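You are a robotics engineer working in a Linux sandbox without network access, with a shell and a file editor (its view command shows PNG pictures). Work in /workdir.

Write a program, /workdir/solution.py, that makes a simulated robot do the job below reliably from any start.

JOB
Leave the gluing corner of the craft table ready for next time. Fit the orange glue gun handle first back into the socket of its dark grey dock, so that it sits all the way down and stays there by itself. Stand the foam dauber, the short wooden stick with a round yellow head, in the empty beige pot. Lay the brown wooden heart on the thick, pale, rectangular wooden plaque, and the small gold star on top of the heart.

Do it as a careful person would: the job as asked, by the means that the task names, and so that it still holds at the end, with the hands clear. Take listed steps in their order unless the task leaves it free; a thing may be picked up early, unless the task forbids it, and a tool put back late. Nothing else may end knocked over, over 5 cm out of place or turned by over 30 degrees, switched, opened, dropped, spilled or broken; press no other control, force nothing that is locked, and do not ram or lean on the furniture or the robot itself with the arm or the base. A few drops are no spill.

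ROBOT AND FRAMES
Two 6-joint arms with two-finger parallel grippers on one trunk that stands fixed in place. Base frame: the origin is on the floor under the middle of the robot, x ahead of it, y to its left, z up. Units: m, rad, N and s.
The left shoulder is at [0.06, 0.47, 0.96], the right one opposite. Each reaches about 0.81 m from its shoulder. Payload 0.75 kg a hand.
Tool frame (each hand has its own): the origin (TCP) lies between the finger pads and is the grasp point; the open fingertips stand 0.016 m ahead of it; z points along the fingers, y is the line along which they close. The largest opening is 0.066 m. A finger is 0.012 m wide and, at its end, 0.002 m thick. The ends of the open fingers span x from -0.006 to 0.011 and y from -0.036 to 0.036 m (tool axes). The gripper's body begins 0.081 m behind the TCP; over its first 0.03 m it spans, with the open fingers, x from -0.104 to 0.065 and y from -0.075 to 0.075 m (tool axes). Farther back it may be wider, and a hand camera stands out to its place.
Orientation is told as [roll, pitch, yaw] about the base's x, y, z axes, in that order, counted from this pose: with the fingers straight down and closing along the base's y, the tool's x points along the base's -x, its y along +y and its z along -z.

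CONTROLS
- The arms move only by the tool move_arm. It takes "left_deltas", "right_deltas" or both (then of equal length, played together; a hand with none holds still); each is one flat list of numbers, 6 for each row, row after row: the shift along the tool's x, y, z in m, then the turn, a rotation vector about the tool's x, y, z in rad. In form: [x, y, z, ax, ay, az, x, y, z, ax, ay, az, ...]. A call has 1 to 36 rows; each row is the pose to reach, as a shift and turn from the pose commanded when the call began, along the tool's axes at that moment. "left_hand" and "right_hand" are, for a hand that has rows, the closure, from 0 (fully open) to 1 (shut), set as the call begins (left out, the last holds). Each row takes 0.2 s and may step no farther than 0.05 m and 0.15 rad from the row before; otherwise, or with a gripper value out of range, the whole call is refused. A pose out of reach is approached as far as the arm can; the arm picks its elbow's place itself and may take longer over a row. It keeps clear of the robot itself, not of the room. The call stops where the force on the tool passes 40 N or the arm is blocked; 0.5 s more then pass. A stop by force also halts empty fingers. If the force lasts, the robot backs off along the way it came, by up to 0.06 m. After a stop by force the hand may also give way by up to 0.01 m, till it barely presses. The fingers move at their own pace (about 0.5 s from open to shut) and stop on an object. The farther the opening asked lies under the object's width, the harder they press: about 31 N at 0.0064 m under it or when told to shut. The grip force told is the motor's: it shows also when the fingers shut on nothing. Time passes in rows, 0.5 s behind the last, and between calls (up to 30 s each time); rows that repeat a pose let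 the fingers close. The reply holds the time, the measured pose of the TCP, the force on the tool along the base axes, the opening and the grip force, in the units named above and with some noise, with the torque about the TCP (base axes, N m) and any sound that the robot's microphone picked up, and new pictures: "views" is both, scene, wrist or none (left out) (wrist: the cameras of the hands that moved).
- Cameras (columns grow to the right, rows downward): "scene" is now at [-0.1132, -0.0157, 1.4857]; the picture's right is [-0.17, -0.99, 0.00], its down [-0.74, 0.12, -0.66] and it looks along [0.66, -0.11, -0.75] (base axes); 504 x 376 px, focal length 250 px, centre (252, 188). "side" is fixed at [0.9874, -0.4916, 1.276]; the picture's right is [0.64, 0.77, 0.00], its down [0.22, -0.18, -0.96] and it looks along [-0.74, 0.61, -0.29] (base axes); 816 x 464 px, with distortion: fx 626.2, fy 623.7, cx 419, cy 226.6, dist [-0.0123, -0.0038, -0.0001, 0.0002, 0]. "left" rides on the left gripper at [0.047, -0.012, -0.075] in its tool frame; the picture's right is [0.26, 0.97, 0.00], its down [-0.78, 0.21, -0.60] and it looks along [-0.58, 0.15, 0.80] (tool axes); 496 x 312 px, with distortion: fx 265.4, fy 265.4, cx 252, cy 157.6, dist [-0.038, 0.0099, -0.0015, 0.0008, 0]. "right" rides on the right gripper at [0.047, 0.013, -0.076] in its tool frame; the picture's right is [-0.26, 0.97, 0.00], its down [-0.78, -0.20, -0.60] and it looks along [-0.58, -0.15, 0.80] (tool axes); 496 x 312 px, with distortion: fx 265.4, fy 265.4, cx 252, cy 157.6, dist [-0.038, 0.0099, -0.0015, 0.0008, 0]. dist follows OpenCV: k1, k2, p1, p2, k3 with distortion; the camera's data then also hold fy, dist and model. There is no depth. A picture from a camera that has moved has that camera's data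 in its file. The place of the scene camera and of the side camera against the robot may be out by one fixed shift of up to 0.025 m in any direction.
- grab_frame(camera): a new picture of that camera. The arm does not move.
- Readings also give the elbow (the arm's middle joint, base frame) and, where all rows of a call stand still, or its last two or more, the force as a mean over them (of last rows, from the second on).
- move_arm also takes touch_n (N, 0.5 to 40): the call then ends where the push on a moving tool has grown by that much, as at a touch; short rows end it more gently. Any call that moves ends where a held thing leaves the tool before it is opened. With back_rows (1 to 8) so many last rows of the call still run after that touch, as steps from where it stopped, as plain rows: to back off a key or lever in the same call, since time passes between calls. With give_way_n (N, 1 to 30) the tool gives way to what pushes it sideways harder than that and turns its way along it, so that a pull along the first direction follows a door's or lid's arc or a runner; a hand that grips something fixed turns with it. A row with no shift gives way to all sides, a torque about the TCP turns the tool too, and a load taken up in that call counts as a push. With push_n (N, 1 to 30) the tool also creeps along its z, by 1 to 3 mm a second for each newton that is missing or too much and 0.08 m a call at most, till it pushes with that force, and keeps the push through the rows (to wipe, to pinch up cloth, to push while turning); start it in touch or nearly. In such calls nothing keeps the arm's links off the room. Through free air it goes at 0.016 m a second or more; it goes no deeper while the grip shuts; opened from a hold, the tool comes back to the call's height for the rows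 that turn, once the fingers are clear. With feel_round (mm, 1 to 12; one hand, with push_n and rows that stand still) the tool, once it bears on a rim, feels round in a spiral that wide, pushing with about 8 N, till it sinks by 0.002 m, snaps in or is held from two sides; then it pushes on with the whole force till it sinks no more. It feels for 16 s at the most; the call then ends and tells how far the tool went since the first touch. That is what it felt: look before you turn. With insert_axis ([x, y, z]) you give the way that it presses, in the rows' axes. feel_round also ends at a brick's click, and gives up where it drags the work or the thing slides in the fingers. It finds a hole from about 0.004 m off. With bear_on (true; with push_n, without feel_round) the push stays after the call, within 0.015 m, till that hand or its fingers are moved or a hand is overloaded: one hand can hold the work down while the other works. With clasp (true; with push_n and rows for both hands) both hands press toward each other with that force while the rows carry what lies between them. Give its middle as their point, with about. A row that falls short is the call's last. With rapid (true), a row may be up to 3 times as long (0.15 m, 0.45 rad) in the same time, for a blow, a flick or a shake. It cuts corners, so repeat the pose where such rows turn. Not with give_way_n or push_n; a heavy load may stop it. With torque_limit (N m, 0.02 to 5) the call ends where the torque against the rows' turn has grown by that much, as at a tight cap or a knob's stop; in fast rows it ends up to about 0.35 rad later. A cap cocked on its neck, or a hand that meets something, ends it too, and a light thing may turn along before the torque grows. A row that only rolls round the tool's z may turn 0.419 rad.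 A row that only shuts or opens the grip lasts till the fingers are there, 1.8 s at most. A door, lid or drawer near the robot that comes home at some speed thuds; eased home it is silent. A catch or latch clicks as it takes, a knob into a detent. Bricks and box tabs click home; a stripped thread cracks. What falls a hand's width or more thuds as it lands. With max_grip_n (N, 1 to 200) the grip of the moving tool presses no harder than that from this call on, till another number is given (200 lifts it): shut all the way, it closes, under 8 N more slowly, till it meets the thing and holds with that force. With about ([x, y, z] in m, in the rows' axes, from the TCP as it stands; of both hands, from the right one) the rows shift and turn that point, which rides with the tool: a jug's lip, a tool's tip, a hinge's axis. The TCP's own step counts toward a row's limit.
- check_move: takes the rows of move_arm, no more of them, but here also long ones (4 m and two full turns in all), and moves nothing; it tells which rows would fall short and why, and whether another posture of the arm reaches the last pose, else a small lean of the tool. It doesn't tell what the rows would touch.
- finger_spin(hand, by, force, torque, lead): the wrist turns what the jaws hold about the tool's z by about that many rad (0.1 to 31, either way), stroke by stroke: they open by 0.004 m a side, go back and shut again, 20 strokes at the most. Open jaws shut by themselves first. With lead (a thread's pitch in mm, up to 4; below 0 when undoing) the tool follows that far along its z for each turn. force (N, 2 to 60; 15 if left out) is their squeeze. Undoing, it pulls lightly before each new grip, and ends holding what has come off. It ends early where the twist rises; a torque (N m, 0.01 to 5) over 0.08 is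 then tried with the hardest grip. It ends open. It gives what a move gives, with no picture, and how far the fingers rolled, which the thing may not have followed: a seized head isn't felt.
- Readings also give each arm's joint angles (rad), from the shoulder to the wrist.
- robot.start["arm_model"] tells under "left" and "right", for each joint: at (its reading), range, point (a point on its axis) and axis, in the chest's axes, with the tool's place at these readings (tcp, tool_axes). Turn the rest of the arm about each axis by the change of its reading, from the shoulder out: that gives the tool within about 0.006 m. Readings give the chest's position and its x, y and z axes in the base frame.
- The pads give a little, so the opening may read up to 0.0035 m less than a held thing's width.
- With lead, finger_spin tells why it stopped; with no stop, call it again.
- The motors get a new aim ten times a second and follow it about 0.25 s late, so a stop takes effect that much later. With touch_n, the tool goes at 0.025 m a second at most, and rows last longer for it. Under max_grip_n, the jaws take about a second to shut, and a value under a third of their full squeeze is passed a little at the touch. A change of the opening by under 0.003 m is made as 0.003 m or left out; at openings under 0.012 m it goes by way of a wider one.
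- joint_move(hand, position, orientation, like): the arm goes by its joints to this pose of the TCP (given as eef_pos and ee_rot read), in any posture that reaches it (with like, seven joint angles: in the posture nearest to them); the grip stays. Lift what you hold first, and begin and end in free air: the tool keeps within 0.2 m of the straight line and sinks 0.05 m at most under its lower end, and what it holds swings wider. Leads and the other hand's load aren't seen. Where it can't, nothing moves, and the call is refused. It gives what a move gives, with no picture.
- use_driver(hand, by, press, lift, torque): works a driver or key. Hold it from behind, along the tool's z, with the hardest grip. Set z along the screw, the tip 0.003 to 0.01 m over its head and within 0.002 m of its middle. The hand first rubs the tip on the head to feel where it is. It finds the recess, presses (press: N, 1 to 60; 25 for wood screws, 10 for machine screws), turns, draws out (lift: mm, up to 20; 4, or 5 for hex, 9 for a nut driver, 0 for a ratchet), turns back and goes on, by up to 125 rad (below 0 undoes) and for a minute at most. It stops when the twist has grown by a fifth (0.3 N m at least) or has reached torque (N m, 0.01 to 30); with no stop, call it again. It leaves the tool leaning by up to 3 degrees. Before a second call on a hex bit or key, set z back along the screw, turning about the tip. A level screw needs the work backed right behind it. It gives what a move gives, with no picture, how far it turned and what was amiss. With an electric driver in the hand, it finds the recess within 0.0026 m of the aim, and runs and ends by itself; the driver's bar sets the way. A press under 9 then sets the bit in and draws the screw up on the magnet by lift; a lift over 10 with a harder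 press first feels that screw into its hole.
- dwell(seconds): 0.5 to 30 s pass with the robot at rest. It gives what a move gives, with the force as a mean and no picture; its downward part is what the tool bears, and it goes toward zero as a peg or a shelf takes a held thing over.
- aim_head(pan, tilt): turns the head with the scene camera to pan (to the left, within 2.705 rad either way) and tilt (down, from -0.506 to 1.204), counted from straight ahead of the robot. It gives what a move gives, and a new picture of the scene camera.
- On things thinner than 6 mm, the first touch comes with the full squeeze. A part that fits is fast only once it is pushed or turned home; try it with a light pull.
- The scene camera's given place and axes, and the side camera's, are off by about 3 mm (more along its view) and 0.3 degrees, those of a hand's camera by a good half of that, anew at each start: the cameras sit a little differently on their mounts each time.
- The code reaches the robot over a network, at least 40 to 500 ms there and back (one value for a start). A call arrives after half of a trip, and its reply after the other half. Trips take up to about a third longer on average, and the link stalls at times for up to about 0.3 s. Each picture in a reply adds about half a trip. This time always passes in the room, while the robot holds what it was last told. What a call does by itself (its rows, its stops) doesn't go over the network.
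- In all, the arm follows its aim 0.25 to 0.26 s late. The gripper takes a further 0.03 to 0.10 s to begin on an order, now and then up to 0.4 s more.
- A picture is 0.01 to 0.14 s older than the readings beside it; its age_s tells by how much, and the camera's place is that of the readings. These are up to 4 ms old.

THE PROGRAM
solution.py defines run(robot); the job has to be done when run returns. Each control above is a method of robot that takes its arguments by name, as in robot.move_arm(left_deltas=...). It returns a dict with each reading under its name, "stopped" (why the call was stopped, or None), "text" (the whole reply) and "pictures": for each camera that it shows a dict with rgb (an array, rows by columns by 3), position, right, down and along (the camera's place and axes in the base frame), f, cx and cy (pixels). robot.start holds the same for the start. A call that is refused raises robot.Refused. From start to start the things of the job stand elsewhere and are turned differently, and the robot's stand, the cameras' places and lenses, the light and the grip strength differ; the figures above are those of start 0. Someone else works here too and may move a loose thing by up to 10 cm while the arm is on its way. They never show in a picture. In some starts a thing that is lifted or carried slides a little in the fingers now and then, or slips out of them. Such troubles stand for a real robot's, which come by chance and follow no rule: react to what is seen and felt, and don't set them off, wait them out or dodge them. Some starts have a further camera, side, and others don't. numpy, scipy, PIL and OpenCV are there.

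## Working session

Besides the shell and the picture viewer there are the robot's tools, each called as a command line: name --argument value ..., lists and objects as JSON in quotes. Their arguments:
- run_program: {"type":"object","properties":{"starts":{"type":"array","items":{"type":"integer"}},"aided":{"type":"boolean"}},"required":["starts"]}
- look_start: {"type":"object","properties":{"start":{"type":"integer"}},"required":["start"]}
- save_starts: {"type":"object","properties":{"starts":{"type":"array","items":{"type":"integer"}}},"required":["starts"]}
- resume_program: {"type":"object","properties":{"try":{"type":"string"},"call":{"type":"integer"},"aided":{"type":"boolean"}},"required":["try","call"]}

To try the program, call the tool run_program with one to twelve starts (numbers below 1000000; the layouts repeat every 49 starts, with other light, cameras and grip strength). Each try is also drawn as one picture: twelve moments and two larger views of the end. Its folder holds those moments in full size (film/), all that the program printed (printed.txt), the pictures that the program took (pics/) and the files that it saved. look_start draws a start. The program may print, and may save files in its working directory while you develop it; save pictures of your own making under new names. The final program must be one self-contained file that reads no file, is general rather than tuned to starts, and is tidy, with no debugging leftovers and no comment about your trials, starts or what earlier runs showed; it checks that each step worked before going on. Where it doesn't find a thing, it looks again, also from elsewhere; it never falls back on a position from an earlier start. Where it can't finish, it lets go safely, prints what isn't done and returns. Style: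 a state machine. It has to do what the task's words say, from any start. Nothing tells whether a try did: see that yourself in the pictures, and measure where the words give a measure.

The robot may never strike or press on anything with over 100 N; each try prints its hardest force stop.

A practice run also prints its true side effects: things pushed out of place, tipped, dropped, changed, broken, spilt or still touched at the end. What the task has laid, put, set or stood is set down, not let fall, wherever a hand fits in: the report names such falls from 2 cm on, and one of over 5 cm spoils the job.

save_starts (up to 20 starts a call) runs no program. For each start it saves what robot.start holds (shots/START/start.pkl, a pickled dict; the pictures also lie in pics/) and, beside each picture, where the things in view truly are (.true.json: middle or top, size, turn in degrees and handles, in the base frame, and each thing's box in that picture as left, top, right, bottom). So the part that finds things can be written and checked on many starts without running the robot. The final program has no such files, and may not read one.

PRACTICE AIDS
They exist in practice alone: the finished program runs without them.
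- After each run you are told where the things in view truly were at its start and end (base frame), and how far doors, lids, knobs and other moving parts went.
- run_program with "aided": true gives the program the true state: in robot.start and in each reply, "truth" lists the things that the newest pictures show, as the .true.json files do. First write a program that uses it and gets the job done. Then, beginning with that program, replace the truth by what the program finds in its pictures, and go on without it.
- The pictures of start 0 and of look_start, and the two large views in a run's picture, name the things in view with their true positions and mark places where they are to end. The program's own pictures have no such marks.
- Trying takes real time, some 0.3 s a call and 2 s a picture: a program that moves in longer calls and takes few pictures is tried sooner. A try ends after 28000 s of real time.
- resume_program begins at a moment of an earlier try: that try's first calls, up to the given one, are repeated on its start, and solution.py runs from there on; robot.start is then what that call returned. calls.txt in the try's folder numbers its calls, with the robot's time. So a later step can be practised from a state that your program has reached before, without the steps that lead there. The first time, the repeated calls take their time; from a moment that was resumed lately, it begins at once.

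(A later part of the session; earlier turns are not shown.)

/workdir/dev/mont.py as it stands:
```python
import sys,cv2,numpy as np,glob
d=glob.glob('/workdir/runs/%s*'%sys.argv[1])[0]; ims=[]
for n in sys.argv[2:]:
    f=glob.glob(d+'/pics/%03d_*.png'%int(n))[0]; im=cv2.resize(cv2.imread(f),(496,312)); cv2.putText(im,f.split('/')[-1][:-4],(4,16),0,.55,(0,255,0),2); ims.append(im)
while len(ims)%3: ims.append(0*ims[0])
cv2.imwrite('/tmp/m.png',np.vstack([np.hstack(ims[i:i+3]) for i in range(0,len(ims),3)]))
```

View /tmp/m.png

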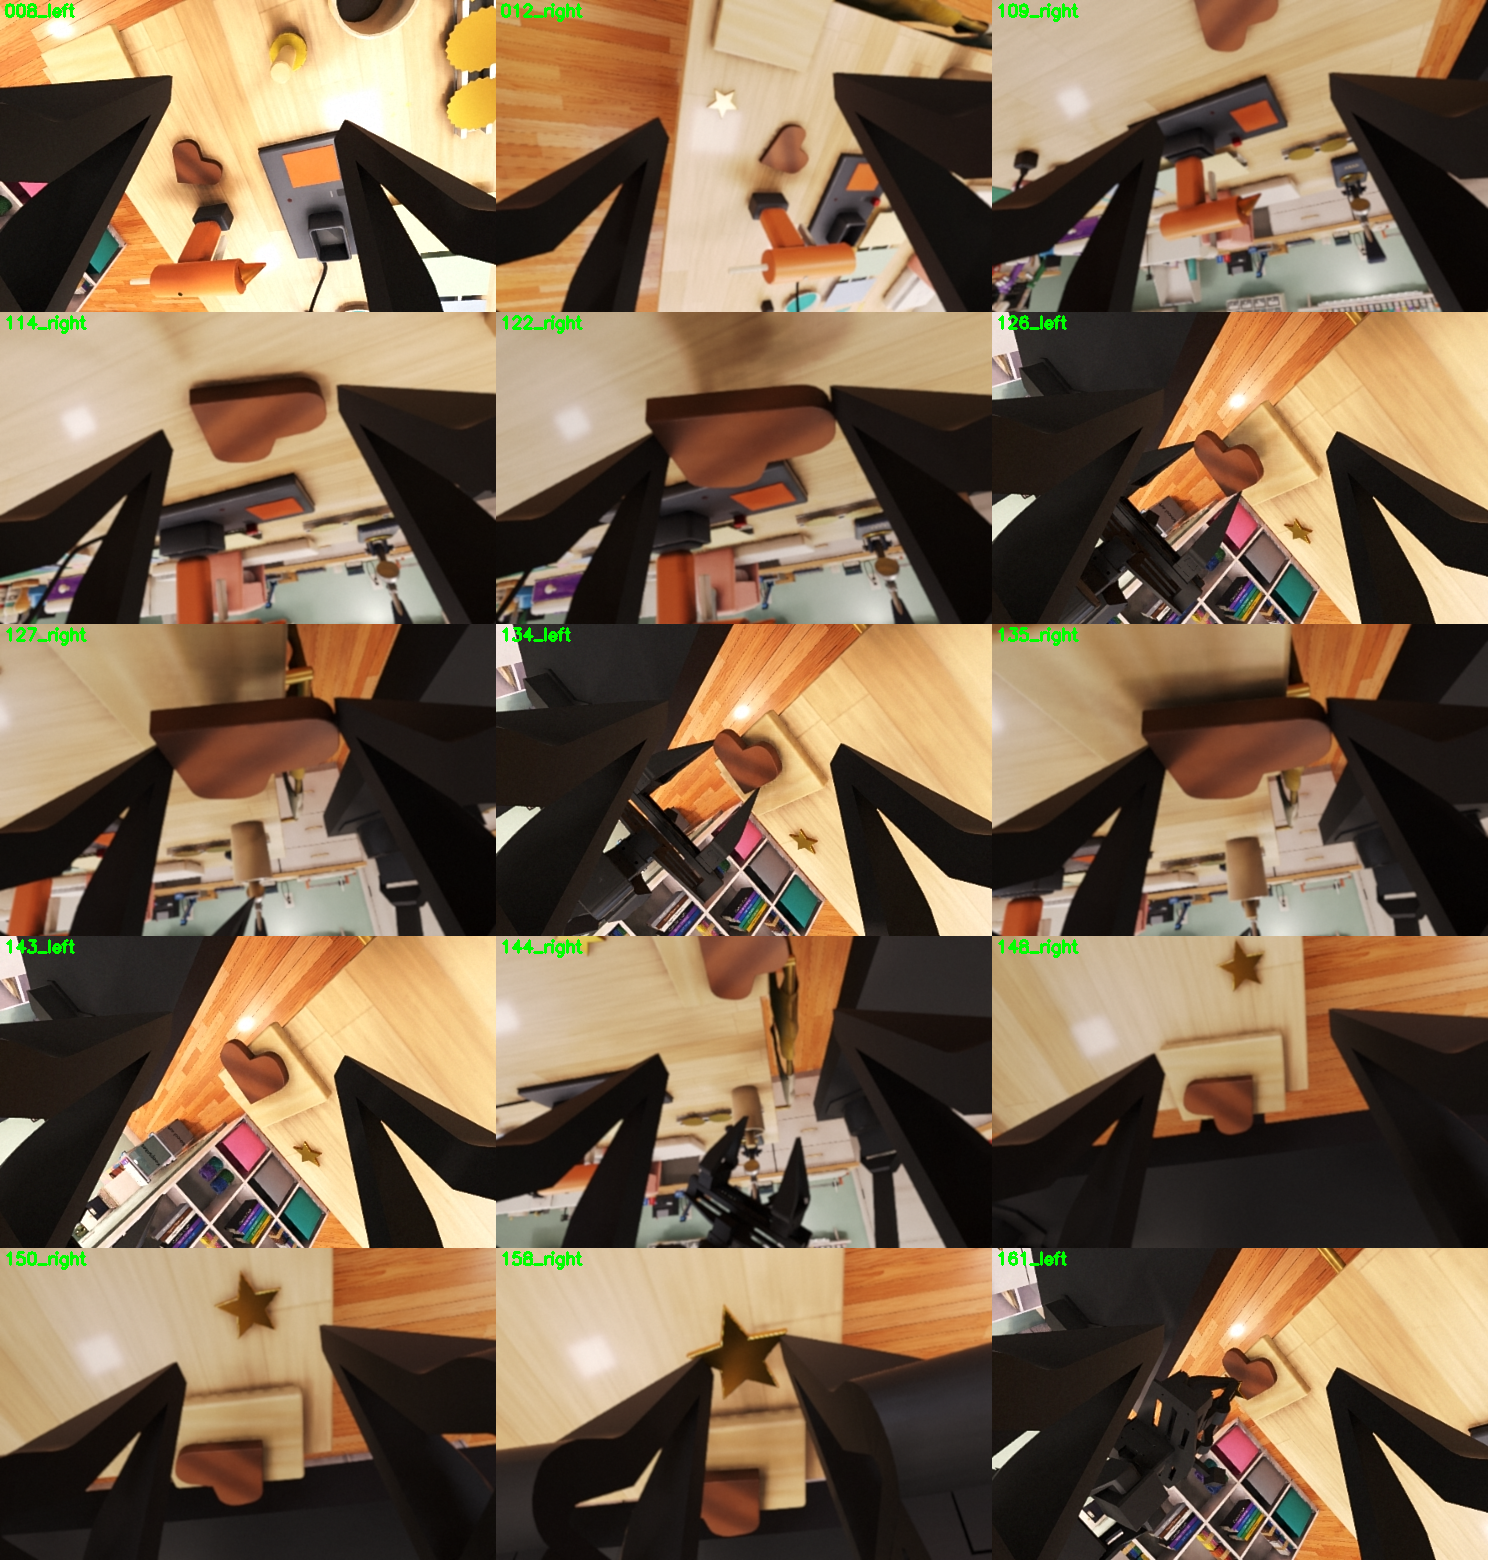

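```bash
cd /workdir; python dev/mont.py 033_start41 162 164 168 169 175 176 180 184 187; cp /tmp/m.png /tmp/m1.png; python dev/mont.py 033_start42 5 8 12 16 131 132 136 151 152 167 168 173; cp /tmp/m.png /tmp/m2.png
```

```text
(no output)
```

View /tmp/m1.png

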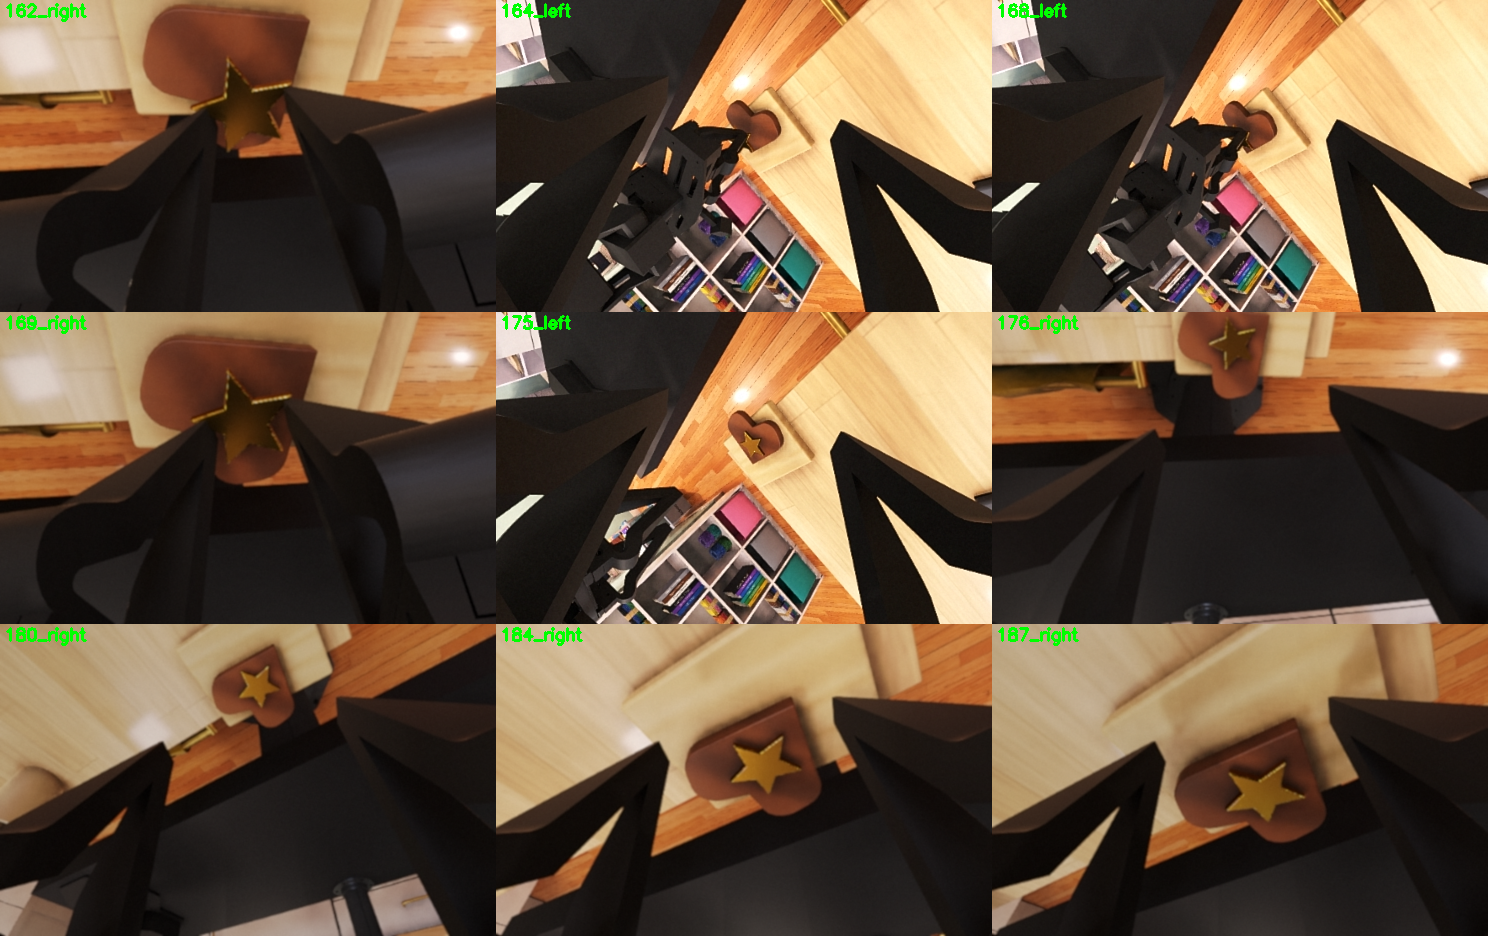

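View /tmp/m2.png

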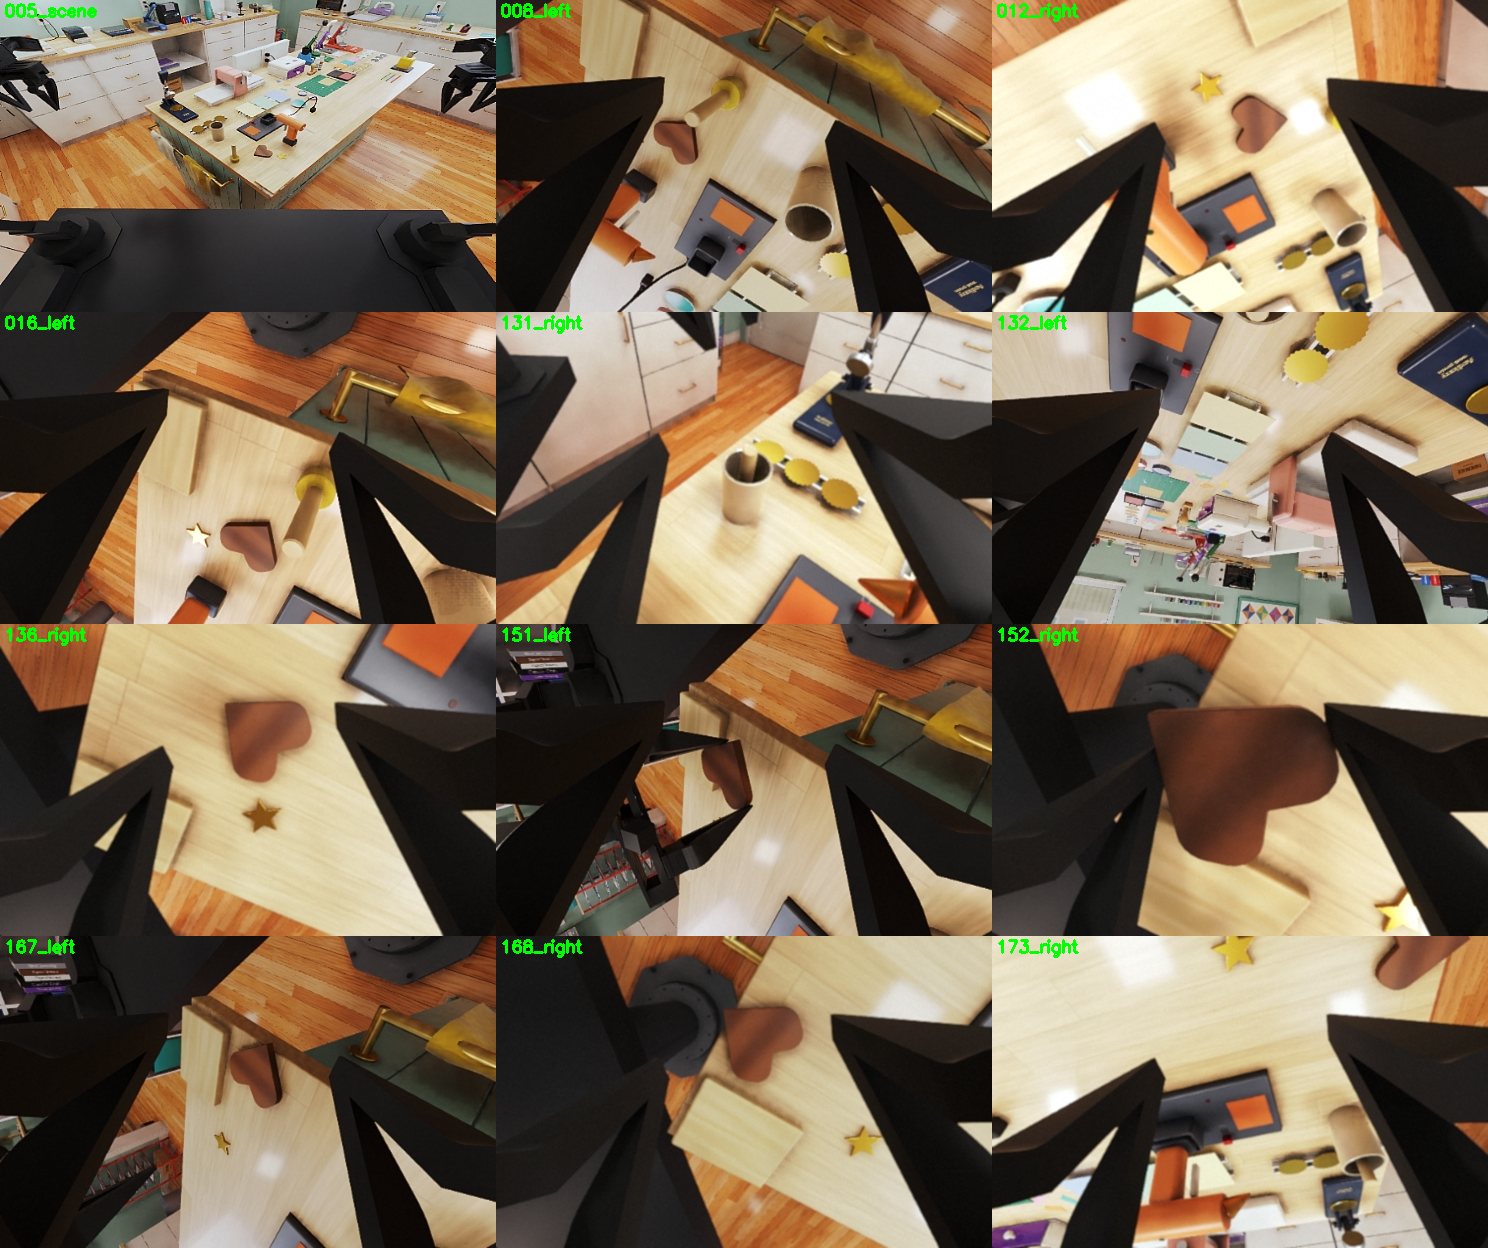

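```bash
cd /workdir; dev/build.sh; sed -n 1,245p src/p2_shapes.py | grep -nE "plaque|CORNER|TABLE_|FITTINGS|pale" ; sed -n 205,240p src/p2_shapes.py; cat src/p3_pictures.py
```

```text
2503 solution.py
21:    'pale': [PALE],
188:def plaque_shape():
209:          'dauber': dauber_shape(), 'plaque': plaque_shape(), 'star': star_shape()}
218:    Step('heart', 'plaque', PLAQUE_TOP * Z, 0.0, (0.014, 0.005, 12), 'the heart on the plaque'),
227:           'heart': [('plaque', PLAQUE_TOP), ('dock', 0.012)],
228:           'star': [('heart', HEART_TOP), ('plaque', PLAQUE_TOP), ('dock', 0.012)]}
232:TABLE_EDGES = np.array([0.32, 0.30])
233:CORNER = Solids([corners((-0.14, -0.21, -1), (*TABLE_EDGES, 1))], 1.0)
234:TABLE_RIMS = [np.linspace((*TABLE_EDGES, 0), (*TABLE_EDGES, 0) - 0.5 * axis, 20) for axis in (X, Y)]
236:FITTINGS = Solids(RACKS + [corners((-0.6, -1.0, -0.1), (0.36, -0.33, 0.25)),
    return shape.finish()


SHAPES = {'dock': dock_shape(), 'gun': gun_shape(), 'heart': heart_shape(), 'pot': pot_shape(),
          'dauber': dauber_shape(), 'plaque': plaque_shape(), 'star': star_shape()}

# A step puts a thing on a support, with its origin at seat in the support's frame. On its way there it
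# passes a rim of that height over the seat. It counts as done within a play: sideways, in height and in tilt.
# The dauber shows only its tip from the pot, so its play takes in every pose that is not outside the pot.
Step = namedtuple('Step', 'thing support seat rim play words')
STEPS = (
    Step('gun', 'dock', SOCKET_FLOOR * Z, SOCKET_RIM - SOCKET_FLOOR, (0.008, 0.005, 12), 'the glue gun in its dock'),
    Step('dauber', 'pot', POT_FLOOR * Z, POT_RIM - POT_FLOOR, (0.036, 0.03, 30), 'the foam dauber in the pot'),
    Step('heart', 'plaque', PLAQUE_TOP * Z, 0.0, (0.014, 0.005, 12), 'the heart on the plaque'),
    Step('star', 'heart', HEART_TOP * Z + 0.002 * Y, 0.0, (0.011, 0.005, 12), 'the star on the heart'),
)
HOVER = 0.022   # how far over the rim a thing arrives
SUPPORT = {step.thing: step.support for step in STEPS}
CONTAINER = {step.thing: step.support for step in STEPS if step.rim}
# What else than the table a thing may be found on, and how high.
BEARERS = {'gun': [('dock', SOCKET_FLOOR), ('dock', 0.012)],
           'dauber': [('pot', POT_FLOOR), ('dock', 0.012)],
           'heart': [('plaque', PLAQUE_TOP), ('dock', 0.012)],
           'star': [('heart', HEART_TOP), ('plaque', PLAQUE_TOP), ('dock', 0.012)]}

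# The table's fittings, in the dock's frame: the corner of its top, the racks with cards and seals,
# and the spaces of the tall tools and of the dock's cord.
TABLE_EDGES = np.array([0.32, 0.30])
CORNER = Solids([corners((-0.14, -0.21, -1), (*TABLE_EDGES, 1))], 1.0)
TABLE_RIMS = [np.linspace((*TABLE_EDGES, 0), (*TABLE_EDGES, 0) - 0.5 * axis, 20) for axis in (X, Y)]
RACKS = [corners((-0.3, -0.2, -0.1), (0.045, -0.075, 0.016)), corners((0.11, -0.195, -0.1), (0.29, -0.145, 0.016))]
FITTINGS = Solids(RACKS + [corners((-0.6, -1.0, -0.1), (0.36, -0.33, 0.25)),
                           corners((-0.5, -0.1, -0.1), (-0.08, 0.1, 0.11))], 1.0)

# ---------------------------------------------------------------------------------- grasps

# ---------------------------------------------------------------------------------- pictures

ORIENTATIONS = 8


class View:
    """One picture as from a pinhole camera. World.prepare sets its pose and what the robot hides."""

    def __init__(self, camera, picture):
        self.camera = camera
        self.focal = np.array([picture['f'], picture.get('fy', picture['f'])], float)
        self.centre = np.array([picture['cx'], picture['cy']], float) - 0.5
        rgb = np.ascontiguousarray(picture['rgb'][..., :3])
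        if 'dist' in picture:
            matrix = np.array([[self.focal[0], 0, self.centre[0]], [0, self.focal[1], self.centre[1]], [0, 0, 1]])
            rgb = cv2.undistort(rgb, matrix, np.array(picture['dist'], float))
        self.size = np.array(rgb.shape[1::-1])
        self.rgb = cv2.GaussianBlur(rgb.astype(np.float32), (0, 0), 0.5)
        self.image = cv2.GaussianBlur(np.sqrt(rgb.astype(np.float32) / 255), (0, 0), 0.6)
        self.given = shift(picture['position'])
        axes = np.c_[picture['right'], picture['down'], picture['along']]
        self.given[:3, :3] = Rotation.from_matrix(axes).as_matrix()
        self.pose = self.given
        self.blocked = np.zeros(rgb.shape[:2], np.uint8)
        self.table_colour, self.grain = np.median(self.rgb, (0, 1)), 0.003
        self._maps = {}

    @property
    def eye(self):
        return self.pose[:3, 3]

    def local(self, points):
        return (points - self.eye) @ self.pose[:3, :3]

    def project(self, points):
        local = self.local(points)
        pixels = local[..., :2] / np.maximum(local[..., 2:], 0.005) * self.focal + self.centre
        return np.where(local[..., 2:] > 0.005, pixels, -999.0)

    def pixel_size(self, point):
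        return max(self.local(point)[2], 0.03) / self.focal[0]

    def across(self, points, directions):
        """For edges: their normals in the picture, and how far they move along these per metre of shift."""
        local = self.local(points)
        rates = np.eye(2, 3) - local[:, :2, None] / local[:, None, 2:] * Z
        rates = (rates * self.focal[:, None] / local[:, None, 2:]) @ self.pose[:3, :3].T
        normals = unit(np.einsum('nij,nj->ni', rates, directions))[:, ::-1] * (1, -1)
        return normals, np.einsum('ni,nij->nj', normals, rates)

    @staticmethod
    def at(image, pixels):
        if pixels.size == 0:
            return np.zeros(pixels.shape[:-1] + image.shape[2:])
        flat = pixels.astype(np.float32).reshape(len(pixels), -1, 2)
        values = cv2.remap(image, flat, None, cv2.INTER_LINEAR, borderMode=cv2.BORDER_REPLICATE)
        return values.reshape(pixels.shape[:-1] + image.shape[2:])

    def shows(self, points):
        """Which points fall into the picture and beside the robot."""
        pixels = self.project(points)
        columns, rows = np.clip(pixels + 0.5, 0, self.size - 1).astype(int).T
        return ((pixels > 3) & (pixels < self.size - 4)).all(1) & (self.blocked[rows, columns] == 0)

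    def block(self, points, margin):
        """Marks the part of the picture that a convex body covers, with a margin in pixels."""
        pixels = self.project(points[self.local(points)[:, 2] > 0.008])
        if len(pixels) > 2:
            hull = cv2.convexHull(np.round(pixels).astype(np.int32))
            cv2.fillConvexPoly(self.blocked, hull, 255)
            cv2.polylines(self.blocked, [hull], True, 255, int(2 * margin + 1))

    def fork(self):
        """A copy in which more can be blocked."""
        twin = copy.copy(self)
        twin.blocked, twin._maps = self.blocked.copy(), {}
        return twin

    def sample_table(self, points, earlier):
        """Takes the table's colour and the strength of its grain from points on it, or else from an earlier view."""
        pixels = self.project(points)
        if len(pixels) >= 40:
            colours = self.at(self.rgb, pixels)
            self.table_colour = np.median(colours[colours[:, 1] >= np.percentile(colours[:, 1], 30)], 0)
            step = self.at(self.image, pixels + 0.35) - self.at(self.image, pixels - 0.35)
            self.grain = float(np.clip(np.percentile(norm(step, axis=1), 35), 0.002, 0.008))
        elif earlier:
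            self.table_colour, self.grain = earlier
        self._maps = {}
        return self.table_colour, self.grain

    def find_edges(self, pixels, normals, reach):
        """The offsets along the normals, and the strengths, of the likeliest edges within reach."""
        steps = np.arange(-reach - 1, reach + 1.01, 0.5)
        lines = pixels[:, None] + steps[:, None] * normals[:, None]
        along = (normals[:, ::-1] * (1, -1))[:, None]
        profile = sum(self.at(self.image, lines + k * along) for k in (-1, 0, 1)) / 3
        slope = norm(profile[:, 2:] - profile[:, :-2], axis=2)
        before, middle, after, steps = slope[:, :-2], slope[:, 1:-1], slope[:, 2:], steps[2:-2]
        merit = (middle >= before) * (middle >= after) * np.sqrt(middle) * np.exp(-(steps / reach) ** 2)
        best = np.arange(len(pixels)), merit.argmax(1)
        bend = np.minimum(before[best] - 2 * middle[best] + after[best], -1e-6)
        offsets = steps[best[1]] + np.clip(0.25 * (before[best] - after[best]) / bend, -0.5, 0.5)
        return offsets, np.where(merit[best] > 0, middle[best], 0)

    def sureness(self, strengths):
        """From 0 to 1: how far edges of these strengths stand out from the grain."""
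        return strengths ** 2 / (strengths ** 2 + (3 * self.grain) ** 2)

    def _framed(self, maps, neutral):
        maps = np.where(self.blocked == 0, np.array(maps, np.float32), np.float32(neutral))
        maps[:, [0, -1], :] = maps[:, :, [0, -1]] = neutral
        return maps

    def edge_maps(self, tolerance):
        """For each orientation: how surely an edge lies within the tolerance (pixels) of each pixel."""
        if tolerance not in self._maps:
            dx, dy = (cv2.Sobel(self.image, cv2.CV_32F, k, 1 - k, scale=1 / 8) for k in (1, 0))
            angles = np.arange(ORIENTATIONS) * math.pi / ORIENTATIONS
            slopes = np.array([norm(dx * math.cos(a) + dy * math.sin(a), axis=2) for a in angles])
            slopes = np.maximum(slopes - 1.4 * np.roll(slopes, ORIENTATIONS // 2, 0), 0) * (self.blocked == 0)
            disc = cv2.getStructuringElement(cv2.MORPH_ELLIPSE, (2 * (tolerance // 2) + 1,) * 2)
            self._maps[tolerance] = self._framed(
                [cv2.GaussianBlur(cv2.dilate(s / (s + 4 * self.grain), disc), (0, 0), 0.3 + 0.35 * tolerance)
                 for s in slopes.astype(np.float32)], 0.15)
        return self._maps[tolerance]

    def colour_maps(self):
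        """For each of COLOURS: how well each pixel fits it."""
        if 'colours' not in self._maps:
            red, green, blue = np.log((self.rgb + 12) / (self.table_colour + 12)).transpose(2, 0, 1)
            measures = ((red, 0.15), (red - green, 0.05), (green - blue, 0.07))

            def fit(ranges):
                return np.exp(-sum(((value - np.clip(value, *bounds)) / soft) ** 2
                                   for (value, soft), bounds in zip(measures, ranges)))

            self._maps['colours'] = self._framed([np.max([*map(fit, looks)], 0) for looks in COLOURS.values()], 0.35)
        return self._maps['colours']

    def mean_of(self, maps, layers, points, offsets):
        """For each offset: the mean that the maps hold at the points shifted by it, each point in its own layer."""
        shifts = (offsets @ self.pose[:3, :3]).T.astype(np.float32)
        local = self.local(points).T.astype(np.float32)[:, None] + shifts[..., None]
        depth = np.maximum(local[2], np.float32(0.005))
        column, row = (np.clip(local[k] / depth * np.float32(self.focal[k]) + np.float32(self.centre[k] + 0.5),
                               0, self.size[k] - 1).astype(np.int32) for k in (0, 1))
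        return maps.ravel()[(layers * self.size[1] + row) * self.size[0] + column].mean(1)

    def colour_fit(self, spots, colours, offsets):
        """For each offset: how well the spots, shifted by it, show all of their colours."""
        fits = [self.mean_of(self.colour_maps(), colour, spots[colours == colour], offsets) for colour in set(colours)]
        return np.prod(fits, 0) ** (1 / len(fits))

    def edge_layers(self, points, directions):
        normals = self.across(points, directions)[0]
        return np.round(np.arctan2(normals[:, 1], normals[:, 0]) * ORIENTATIONS / math.pi).astype(int) % ORIENTATIONS

    def overlay(self, points, directions, span, most_roll):
        """The pixels at which edge samples fit best, with the picture shifted by up to span and somewhat rolled."""
        maps = np.pad(self.edge_maps(3), ((0, 0), (2 * span,) * 2, (2 * span,) * 2), constant_values=0.15)
        rolled, options = copy.copy(self), []
        for roll in np.linspace(-most_roll, most_roll, 9):
            rolled.pose = self.pose @ turn(roll * Z)
            pixels = rolled.project(points)
            starts = np.clip(np.round(pixels), -span, self.size + span - 1).astype(int) + span
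            total = sum(maps[layer, row:row + 2 * span + 1, column:column + 2 * span + 1]
                        for layer, (column, row) in zip(rolled.edge_layers(points, directions), starts))
            options.append((-total.max(), pixels + np.unravel_index(total.argmax(), total.shape)[::-1] - span))
        return cheaper(*options)[1]

    def match(self, name, pose, offsets, tolerance):
        """How well a thing fits the picture when its pose is shifted by each of the offsets."""
        shape = SHAPES[name]
        colour = self.colour_fit(apply(pose, shape.spot), shape.spot_colour, offsets)
        scores = np.zeros(len(offsets))
        likely = np.flatnonzero(colour > 0.42)
        tiles = np.floor(offsets[likely] / 0.12) @ (1, 100, 10000)
        for tile in np.unique(tiles):
            group = likely[tiles == tile]
            middle = offsets[group].mean(0)
            eye = apply(inv(pose), self.eye - middle)
            points, directions = shape.contour(eye)
            keep = np.flatnonzero(~shape.solids.hides(eye, points))
            if len(keep) < 8:
                continue
            keep = keep[::len(keep) // 70 + 1]
            points, directions = apply(pose, points[keep]), directions[keep] @ pose[:3, :3].T
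            layers = self.edge_layers(points + middle, directions)
            edges = self.mean_of(self.edge_maps(tolerance), layers, points, offsets[group])
            scores[group] = (0.15 + edges) * colour[group] ** (2 if name == 'star' else 0.7)
        return scores

    def candidates(self, name, poses, offsets, count):
        """The best-fitting distinct poses among all of the poses, each shifted by all of the offsets."""
        tolerance = int(np.clip(round(0.003 / self.pixel_size(poses[0][:3, 3] + offsets.mean(0))), 1, 7))
        found = []
        for pose in poses:
            scores = self.match(name, pose, offsets, tolerance)
            for _ in range(3):
                k = scores.argmax()
                if scores[k] > 0.2:
                    found.append((scores[k], shift(offsets[k]) @ pose))
                scores[norm(offsets - offsets[k], axis=1) < 0.012] = 0
        distinct = []
        for _, pose in sorted(found, key=lambda item: -item[0]):
            steps = [difference(pose, other) for other in distinct]
            if len(distinct) < count and all(norm(step[:3]) > 0.008 or norm(step[3:]) > 0.3 for step in steps):
                distinct.append(pose)
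        return distinct


def resting_poses(name, height, rest):
    """A thing that rests this way at the origin of a surface of this height, in all of its turns."""
    shape = SHAPES[name]
    period = 2 * math.pi if rest[2, 2] < 0.9 else 2 * math.pi / shape.symmetry if shape.symmetry else 0.01
    yaws = np.linspace(0, period, math.ceil(period * max(shape.extent, 0.03) / 0.006), endpoint=False)
    return [shift(height * Z) @ turn(yaw * Z) @ rest for yaw in yaws]
```

run_program --starts '[41,42]' --aided false

```text
start 41: the program ran to its end; ended at 330 s after 149 calls; force stops 0; side effects: none; picture: runs/034_start41/film.png
truly, at the start (base frame, m): glue gun middle [0.57, -0.004, 0.928], turned 180.0 degrees; glue dock top [0.62, 0.15, 0.876], turned -90.0 degrees; foam dauber middle [0.379, 0.159, 0.91], turned 97.0 degrees; stir stick pot middle [0.352, 0.23, 0.9], turned 58.0 degrees; wooden heart middle [0.485, -0.009, 0.865], turned 27.0 degrees; pine plaque middle [0.332, -0.07, 0.867], turned 87.0 degrees; star charm middle [0.429, -0.104, 0.862], turned -14.0 degrees; gold foil seal middle [0.36, 0.32, 0.874], turned 180.0 degrees; gold foil seal middle [0.42, 0.32, 0.874], turned 180.0 degrees; foil seal rack middle [0.42, 0.32, 0.867], turned 180.0 degrees; gold foil seal middle [0.48, 0.32, 0.874], turned 180.0 degrees; glue gun dock power switch middle [0.56, 0.191, 0.879], slid to 0.0 (shut 0.0, open 0.012); glue gun trigger middle [0.57, 0.022, 0.938], turned to -0.0 degrees (shut 0.0, open 15.0); glue gun dock middle [0.58, 0.15, 0.881], turned -90.0 degrees; seal embosser lever middle [0.39, 0.565, 0.993], turned to -0.0 degrees (shut 0.0, open 55.0); greeting card middle [0.637, 0.285, 0.874], turned 180.0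 degrees
truly, at the end (base frame, m): glue gun middle [0.613, 0.152, 0.944], turned -90.0 degrees; glue dock top [0.62, 0.15, 0.876], turned -90.0 degrees; foam dauber middle [0.352, 0.229, 0.914], turned 104.0 degrees; stir stick pot middle [0.352, 0.23, 0.9], turned 58.0 degrees; wooden heart middle [0.334, -0.068, 0.879], turned 38.0 degrees; pine plaque middle [0.332, -0.07, 0.867], turned 87.0 degrees; star charm middle [0.338, -0.066, 0.886], turned -3.0 degrees; seal embosser lever middle [0.39, 0.565, 0.993], turned to -0.0 degrees (shut 0.0, open 55.0); seal embosser middle [0.39, 0.52, 0.888], turned 0.0 degrees; gold foil seal middle [0.36, 0.32, 0.874], turned 180.0 degrees; gold foil seal middle [0.42, 0.32, 0.874], turned 180.0 degrees; foil seal rack middle [0.42, 0.32, 0.867], turned 180.0 degrees; gold foil seal middle [0.48, 0.32, 0.874], turned 180.0 degrees
truly, parts that move: glue gun dock power switch slides from 0 (shut) to 12 (open) mm: 0 at the start, 0 to 0 on the way, 0 at the end; glue gun trigger turns from 0 (shut) to 15 (open) degrees: -0 at the start, -0 to -0 on the way, -0 at the end; seal embosser lever turns from 0 (shut) to 55 (open) degrees: -0 at the start, -0 to -0 on the way, -0 at the end
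The gluing corner is ready.
calls 149 real 456s

start 42: the program ran to its end; ended at 683 s after 254 calls; force stops 0; side effects: none; picture: runs/034_start42/film.png
truly, at the start (base frame, m): glue gun middle [0.507, -0.158, 0.928], turned 135.0 degrees; glue dock top [0.651, -0.085, 0.876], turned -135.0 degrees; foam dauber middle [0.391, 0.053, 0.91], turned -127.0 degrees; stir stick pot middle [0.535, 0.127, 0.9], turned -54.0 degrees; wooden heart middle [0.436, -0.046, 0.865], turned -151.0 degrees; pine plaque middle [0.288, -0.085, 0.867], turned -44.0 degrees; star charm middle [0.413, -0.123, 0.862], turned 135.0 degrees; glue gun trigger middle [0.525, -0.14, 0.938], turned to -0.0 degrees (shut 0.0, open 15.0); glue gun dock middle [0.622, -0.057, 0.881], turned -135.0 degrees; gold foil seal middle [0.587, 0.219, 0.874], turned 135.0 degrees; glue gun dock power switch middle [0.637, -0.013, 0.879], slid to 0.0 (shut 0.0, open 0.012); gold foil seal middle [0.629, 0.177, 0.874], turned 135.0 degrees; foil seal rack middle [0.629, 0.177, 0.867], turned 135.0 degrees
truly, at the end (base frame, m): glue gun middle [0.649, -0.08, 0.944], turned -136.0 degrees; glue dock top [0.651, -0.085, 0.876], turned -135.0 degrees; foam dauber middle [0.535, 0.127, 0.914], turned -111.0 degrees; stir stick pot middle [0.535, 0.127, 0.9], turned -54.0 degrees; wooden heart middle [0.283, -0.086, 0.879], turned -144.0 degrees; pine plaque middle [0.289, -0.084, 0.867], turned -44.0 degrees; star charm middle [0.282, -0.088, 0.886], turned 157.0 degrees
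truly, parts that move: glue gun trigger turns from 0 (shut) to 15 (open) degrees: -0 at the start, -0 to -0 on the way, -0 at the end; glue gun dock power switch slides from 0 (shut) to 12 (open) mm: 0 at the start, 0 to 0 on the way, 0 at the end; seal embosser lever turns from 0 (shut) to 55 (open) degrees: -0 at the start, -0 to -0 on the way, -0 at the end
CARRY: the right arm was stopped: stopped in row 7 (right hand): the held thing left the tool; the commanded pose is now the measured one
CARRY: the left arm was stopped: stopped in row 1 (left hand): the held thing left the tool; the commanded pose is now the measured one
HAND_OVER: there is no free way for the right arm
The gluing corner is ready.
calls 254 real 1046s
```

```bash
cd /workdir; cat dev/draw.py; sed -n 1,110p src/p2_shapes.py; sed -n 186,206p src/p2_shapes.py; grep -n "SEE" runs/034_start42/log.txt | grep -i pla | sed -E 's/ \|(doc|DOC|gun|GUN|pot|POT|dau|DAU|sta|STA|hea|HEA)[^|]*//g' | head -12;  grep -n "SEE" runs/034_start41/log.txt | grep -i pla | sed -E 's/ \|(doc|DOC|gun|GUN|pot|POT|dau|DAU|sta|STA|hea|HEA)[^|]*//g' | head -8
```

```text
from lib import *
def draw(w,v,sc=2,names=None,text=''):
    im=cv2.resize(v.rgb.astype(np.uint8)[...,::-1],None,fx=sc,fy=sc,interpolation=cv2.INTER_CUBIC)
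    for c in cv2.findContours(cv2.resize(v.blocked,None,fx=sc,fy=sc,interpolation=0),cv2.RETR_LIST,cv2.CHAIN_APPROX_SIMPLE)[0]: cv2.polylines(im,[c],True,(255,0,255),1)
    for k in names or w.known:
        P=w.outline(v,k)[0]
        for u in v.project(apply(w.thing(k),P)): cv2.circle(im,tuple(np.round((u+.5)*sc-.5).astype(int).tolist()),1 if sc>1.6 else 0,(0,255,0) if sc>1.6 else (255,0,0),-1)
    cv2.putText(im,text,(4,16),0,.5,(255,255,255),3); cv2.putText(im,text,(4,16),0,.5,(0,0,0),1)
    return im
def montage(ims,cols,path):
    h=max(i.shape[0] for i in ims); w=max(i.shape[1] for i in ims)
    ims=[np.pad(i,((0,h-i.shape[0]),(0,w-i.shape[1]),(0,0))) for i in ims]; ims+=[ims[0]*0]*(-len(ims)%cols)
    cv2.imwrite(path,np.vstack([np.hstack(ims[i:i+cols]) for i in range(0,len(ims),cols)]))
def err(name,T,Tt):
    d=difference(T,Tt); sy=SHAPES[name].symmetry; a=np.degrees(np.arctan2(*(Tt[:3,:3].T@T[:3,0])[1::-1]))
    a=0 if not sy else (a+180/sy)%(360/sy)-180/sy
    return np.r_[d[:3]*1000,a]
# ---------------------------------------------------------------------------------- the things

# Ranges of log brightness, log red/green and log green/blue, each against the table's colour.
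# Further sets of ranges are for the look of a surface that mirrors the light or lies in shadow.
PALE = ((-0.25, 0.20), (-0.06, 0.10), (-0.10, 0.14))
BLACK, GREY = ((-2.50, -0.75), (-0.25, 0.35), (-0.45, 0.20)), ((-1.50, -0.12), (-0.22, 0.14), (-0.45, 0.02))
ORANGE = [((-0.85, 0.15), (0.16, 0.95), (0.14, 0.90)), ((0.05, 0.30), (0.08, 0.20), (0.14, 0.40))]
COLOURS = {
    'orange': ORANGE,
    'copper': [*ORANGE, ((-1.30, -0.10), (0.25, 0.95), (0.28, 1.00))],
    'gold': [((-0.90, 0.25), (-0.10, 0.60), (0.23, 1.40)), ((0.12, 0.30), (-0.20, -0.05), (-0.25, -0.05)),
             ((-1.70, -0.90), (0.00, 0.50), (0.50, 1.40))],
    'dark': [BLACK, GREY],
    'black': [BLACK],
    'grey': [GREY],
    'yellow': [((-0.80, 0.20), (-0.10, 0.40), (0.33, 1.40))],
    'beige': [((-0.90, 0.10), (0.02, 0.45), (0.05, 0.58))],
    'shade': [((-2.20, -0.35), (0.02, 0.45), (-0.08, 0.45))],
    'brown': [((-0.95, -0.08), (0.15, 0.65), (-0.08, 0.30))],
    'plain': [((-1.60, 0.30), (-0.25, 0.65), (-0.45, 0.16))],
    'pale': [PALE],
    'pine': [PALE, ((-0.30, -0.05), (0.02, 0.20), (0.04, 0.27)), ((-0.70, -0.25), (0.10, 0.30), (0.05, 0.30))],
}
SMOOTH, CREASE, TUBE = range(3)


class Shape:
    """A thing's bodies, sample points on its edges, and spots of known colour.

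    An edge sample has a direction, the normals of the two faces that meet there and a radius of rounding.
    """

    def __init__(self, symmetry=1):
        self.symmetry = symmetry
        self.rests = [np.eye(4)]   # the ways in which it can be set down
        self.props = []            # and further ways in which it may end up after a fall
        self._bodies, self._edges, self._spots = [], [], []

    def line(self, a, b, normal1, normal2, count, radius=0.0, kind=CREASE):
        for u in (np.arange(count) + 0.5) / max(count, 1):
            self._edges.append(np.r_[a + (b - a) * u, unit(b - a), normal1, normal2, radius, kind])

    def ring(self, centre, axis, size, count, radius=0.0, kind=SMOOTH, facing=1):
        for out in circle(axis, count):
            self._edges.append(np.r_[centre + (size - radius) * out - radius * axis, np.cross(axis, out),
                                     axis, facing * out, radius, kind])

    def box(self, low, high, counts=(0, 0, 0), radius=0.0, kind=SMOOTH):
        low, high = np.array(low), np.array(high)
        self._bodies.append(corners(low + 0.2 * radius, high - 0.2 * radius))
        half = np.diag((high - low) / 2 - radius)
        for k, a, b in itertools.product(range(3), (-1, 1), (-1, 1)):
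            u, v = a * half[k - 1], b * half[k - 2]
            middle = (low + high) / 2 + u + v
            self.line(middle - half[k], middle + half[k], unit(u), unit(v), counts[k], radius, kind)

    def rod(self, a, b, size, count=0, rim=(0, 0), radius=0.001):
        a, b = np.array(a), np.array(b)
        axis = unit(b - a)
        self._bodies.append(np.vstack([end + size * circle(axis, 12) for end in (a, b)]))
        for sign, end, samples in zip((-1, 1), (a, b), rim):
            self.line(a, b, sign * axis, 0 * axis, count, size, TUBE)
            self.ring(end, sign * axis, size, samples, radius)

    def cone(self, ends, sizes, count):
        """A cone whose ends are square to the x axis."""
        base, tip = (end + size * circle(X, 12) for end, size in zip(np.array(ends), sizes))
        faces = unit(np.cross(np.roll(base, -1, 0) - base, tip - base))
        self._bodies.append(np.vstack([base, tip]))
        for k in range(12):
            self.line(base[k], tip[k], faces[k - 1], faces[k], count, kind=SMOOTH)

    def outline(self, points, top, spacing, bottom=None):
        """The upper, and maybe the lower, edges of a wall that runs anticlockwise through the points."""
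        for a, b in zip(points, np.roll(points, -1, 0)):
            out, count = np.cross(unit(b - a), Z), math.ceil(norm(b - a) / spacing)
            self.line(a + top * Z, b + top * Z, Z, out, count)
            if bottom is not None:
                self.line(a + bottom * Z, b + bottom * Z, -Z, out, count, kind=SMOOTH)

    def slab(self, points, top):
        self._bodies.append(np.vstack([points, points + top * Z]))

    def spots(self, colour, points, depth=0.0):
        """Points that show in this colour; they lie up to depth under the surface."""
        self._spots += [np.r_[point, depth, list(COLOURS).index(colour)] for point in points]

    def finish(self):
        edges, spots = np.array(self._edges), np.array(self._spots)
        self.point, self.along, self.normal1, self.normal2 = np.hsplit(edges[:, :12], 4)
        self.radius, self.kind = edges[:, 12], edges[:, 13]
        self.spot, self.spot_depth, self.spot_colour = spots[:, :3], spots[:, 3], spots[:, 4].astype(int)
        self.solids = Solids(self._bodies)
        self.height = self.solids.corners[:, 2].max()
        self.middle = self.solids.points.mean(0)
        self.is_flat = self.height < 0.02
        self.extent = norm(self.solids.points[:, :2], axis=1).max()
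        return self

    def contour(self, eye):
        """The points and directions of the edges that face the eye."""
        sight = unit(eye - self.point)
        a, b = (self.normal1 * sight).sum(1), (self.normal2 * sight).sum(1)
        tube, crease = self.kind == TUBE, (self.kind == CREASE) & (a > 0) & (b > 0)
        between, out = unit(self.normal1 + self.normal2), unit(np.cross(self.along, sight))
        out *= np.sign((np.where(tube[:, None], self.along, out) * between).sum(1))[:, None]
        points = self.point + self.radius[:, None] * np.where(crease[:, None], between, out)
        shown = tube | crease | (a * b < 0)
        return points[shown], self.along[shown]



def plaque_shape():
    shape = Shape(symmetry=2)
    shape.box((-0.0546, -0.0422, 0), (0.0546, 0.0422, PLAQUE_TOP), (16, 12, 0), 0.001, CREASE)
    shape.spots('pine', grid((-0.045, -0.03), (0.045, 0.03), 0.03) + PLAQUE_TOP * Z)
    return shape.finish()


def star_shape():
    """One of the five tips points along y."""
    shape = Shape(symmetry=5)
    angles = np.radians(90 + 36 * np.arange(10))
    points = np.c_[np.cos(angles), np.sin(angles), 0 * angles] * np.tile([0.0192, 0.0087], 5)[:, None]
    shape.outline(points, STAR_TOP, 0.005, bottom=0)
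    for k in range(0, 10, 2):
        shape.slab(np.array([points[k - 1], points[k], points[k + 1], -0.3 * points[k]]), STAR_TOP)
    shape.spots('gold', np.vstack([0.35 * points[::2], 0 * Z]) + STAR_TOP * Z)
    shape.spots('plain', 2.3 * points[1::2] + STAR_TOP * Z)
    return shape.finish()

6:    6 SEE left 1.4s|GUN 59 83 99 d9.5,0.7|POT 82 67 99 d13.3,1.7|PLA 76 69 98 new [337.4 -11.6 860. ]
9:    9 SEE right 1.5s|GUN 50 61 98 d3.4,0.3|POT 99 56 98 d1.0,3.0|PLA? 77 2 69 d2.5,0.2
14:   12 SEE right 0.6s|pot 22 57 94 d0.0,0.7|PLA 58 67 99 d104.3,89.3
16:   14 SEE right 0.9s|gun 50 89 99 d0.2,0.1|dau 73 87 99 d0.9,0.0 |PLA 99 52 99 d14.4,89.0
53:   41 SEE right 0.2s|GUN 34 91 85 d0.1,0.0|pot 99 57 93 d0.2,0.4|pla? 27 29 99 d0.1,0.0
79:   57 SEE scene 15.7s|GUN 99 87 98 new [ 454.  -117.4  881.8]|POT 99 74 99 d0.3,0.1|PLA 99 53 99 d1.0,0.0
114:   83 SEE scene 15.7s|GUN 99 87 98 new [ 451.  -115.2  883.9]|POT 99 75 99 d0.1,0.0|PLA 99 59 99 d0.6,0.0
147:  106 SEE right 0.2s|GUN? 61 16 0 d0.1,0.0|pot 22 67 66 d0.1,0.0|pla 85 38 99 d0.2,0.1
163:  114 SEE left 0.1s|pla 28 60 98 d0.2,0.1
179:  129 SEE left 0.1s|hea 42 94 99 d0.3,0.0 |pla 99 54 99 d0.5,0.1
219:  162 SEE left 0.1s|gun 64 70 87 d0.2,0.1|pot 48 65 99 d0.3,0.2|pla 22 50 96 d0.1,0.0
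221:  164 SEE left 0.1s|gun 76 72 81 d0.1,0.1|pot 39 63 99 d0.2,0.9|pla 27 57 98 d0.1,0.0
4:    4 SEE scene 7.0s|GUN 99 86 93 new [575.9  -6.3 860. ]|POT 99 72 99 new [357.2 238.  860. ]|PLA 99 55 97 new [317.8 -66.1 860. ]
6:    6 SEE left 0.8s|GUN 99 83 99 d5.3,2.0|POT 38 82 99 d4.5,1.2|PLA 61 52 98 d2.1,1.1
9:    9 SEE right 0.6s|GUN 99 70 99 d1.5,0.5|POT? 0 0 0 d0.5,0.1|PLA? 46 19 99 d1.6,0.2
19:   15 SEE right 0.5s|hea 85 73 99 d1.5,0.1|PLA 99 67 99 d16.5,1.9
66:   52 SEE left 0.1s|gun 32 56 80 d0.4,0.4|DAU 36 62 73 d0.2,0.2 |pla 99 69 99 d0.7,0.0
68:   54 SEE left 0.1s|hea 40 92 99 d0.2,0.0|pla 99 73 99 d0.2,0.2
70:   56 SEE left 0.1s|hea 36 91 99 d0.1,0.0|pla 99 79 97 d0.1,0.1
81:   64 SEE left 0.1s|POT 19 61 59 d0.3,0.3|pla 17 90 59 d0.2,0.0
```

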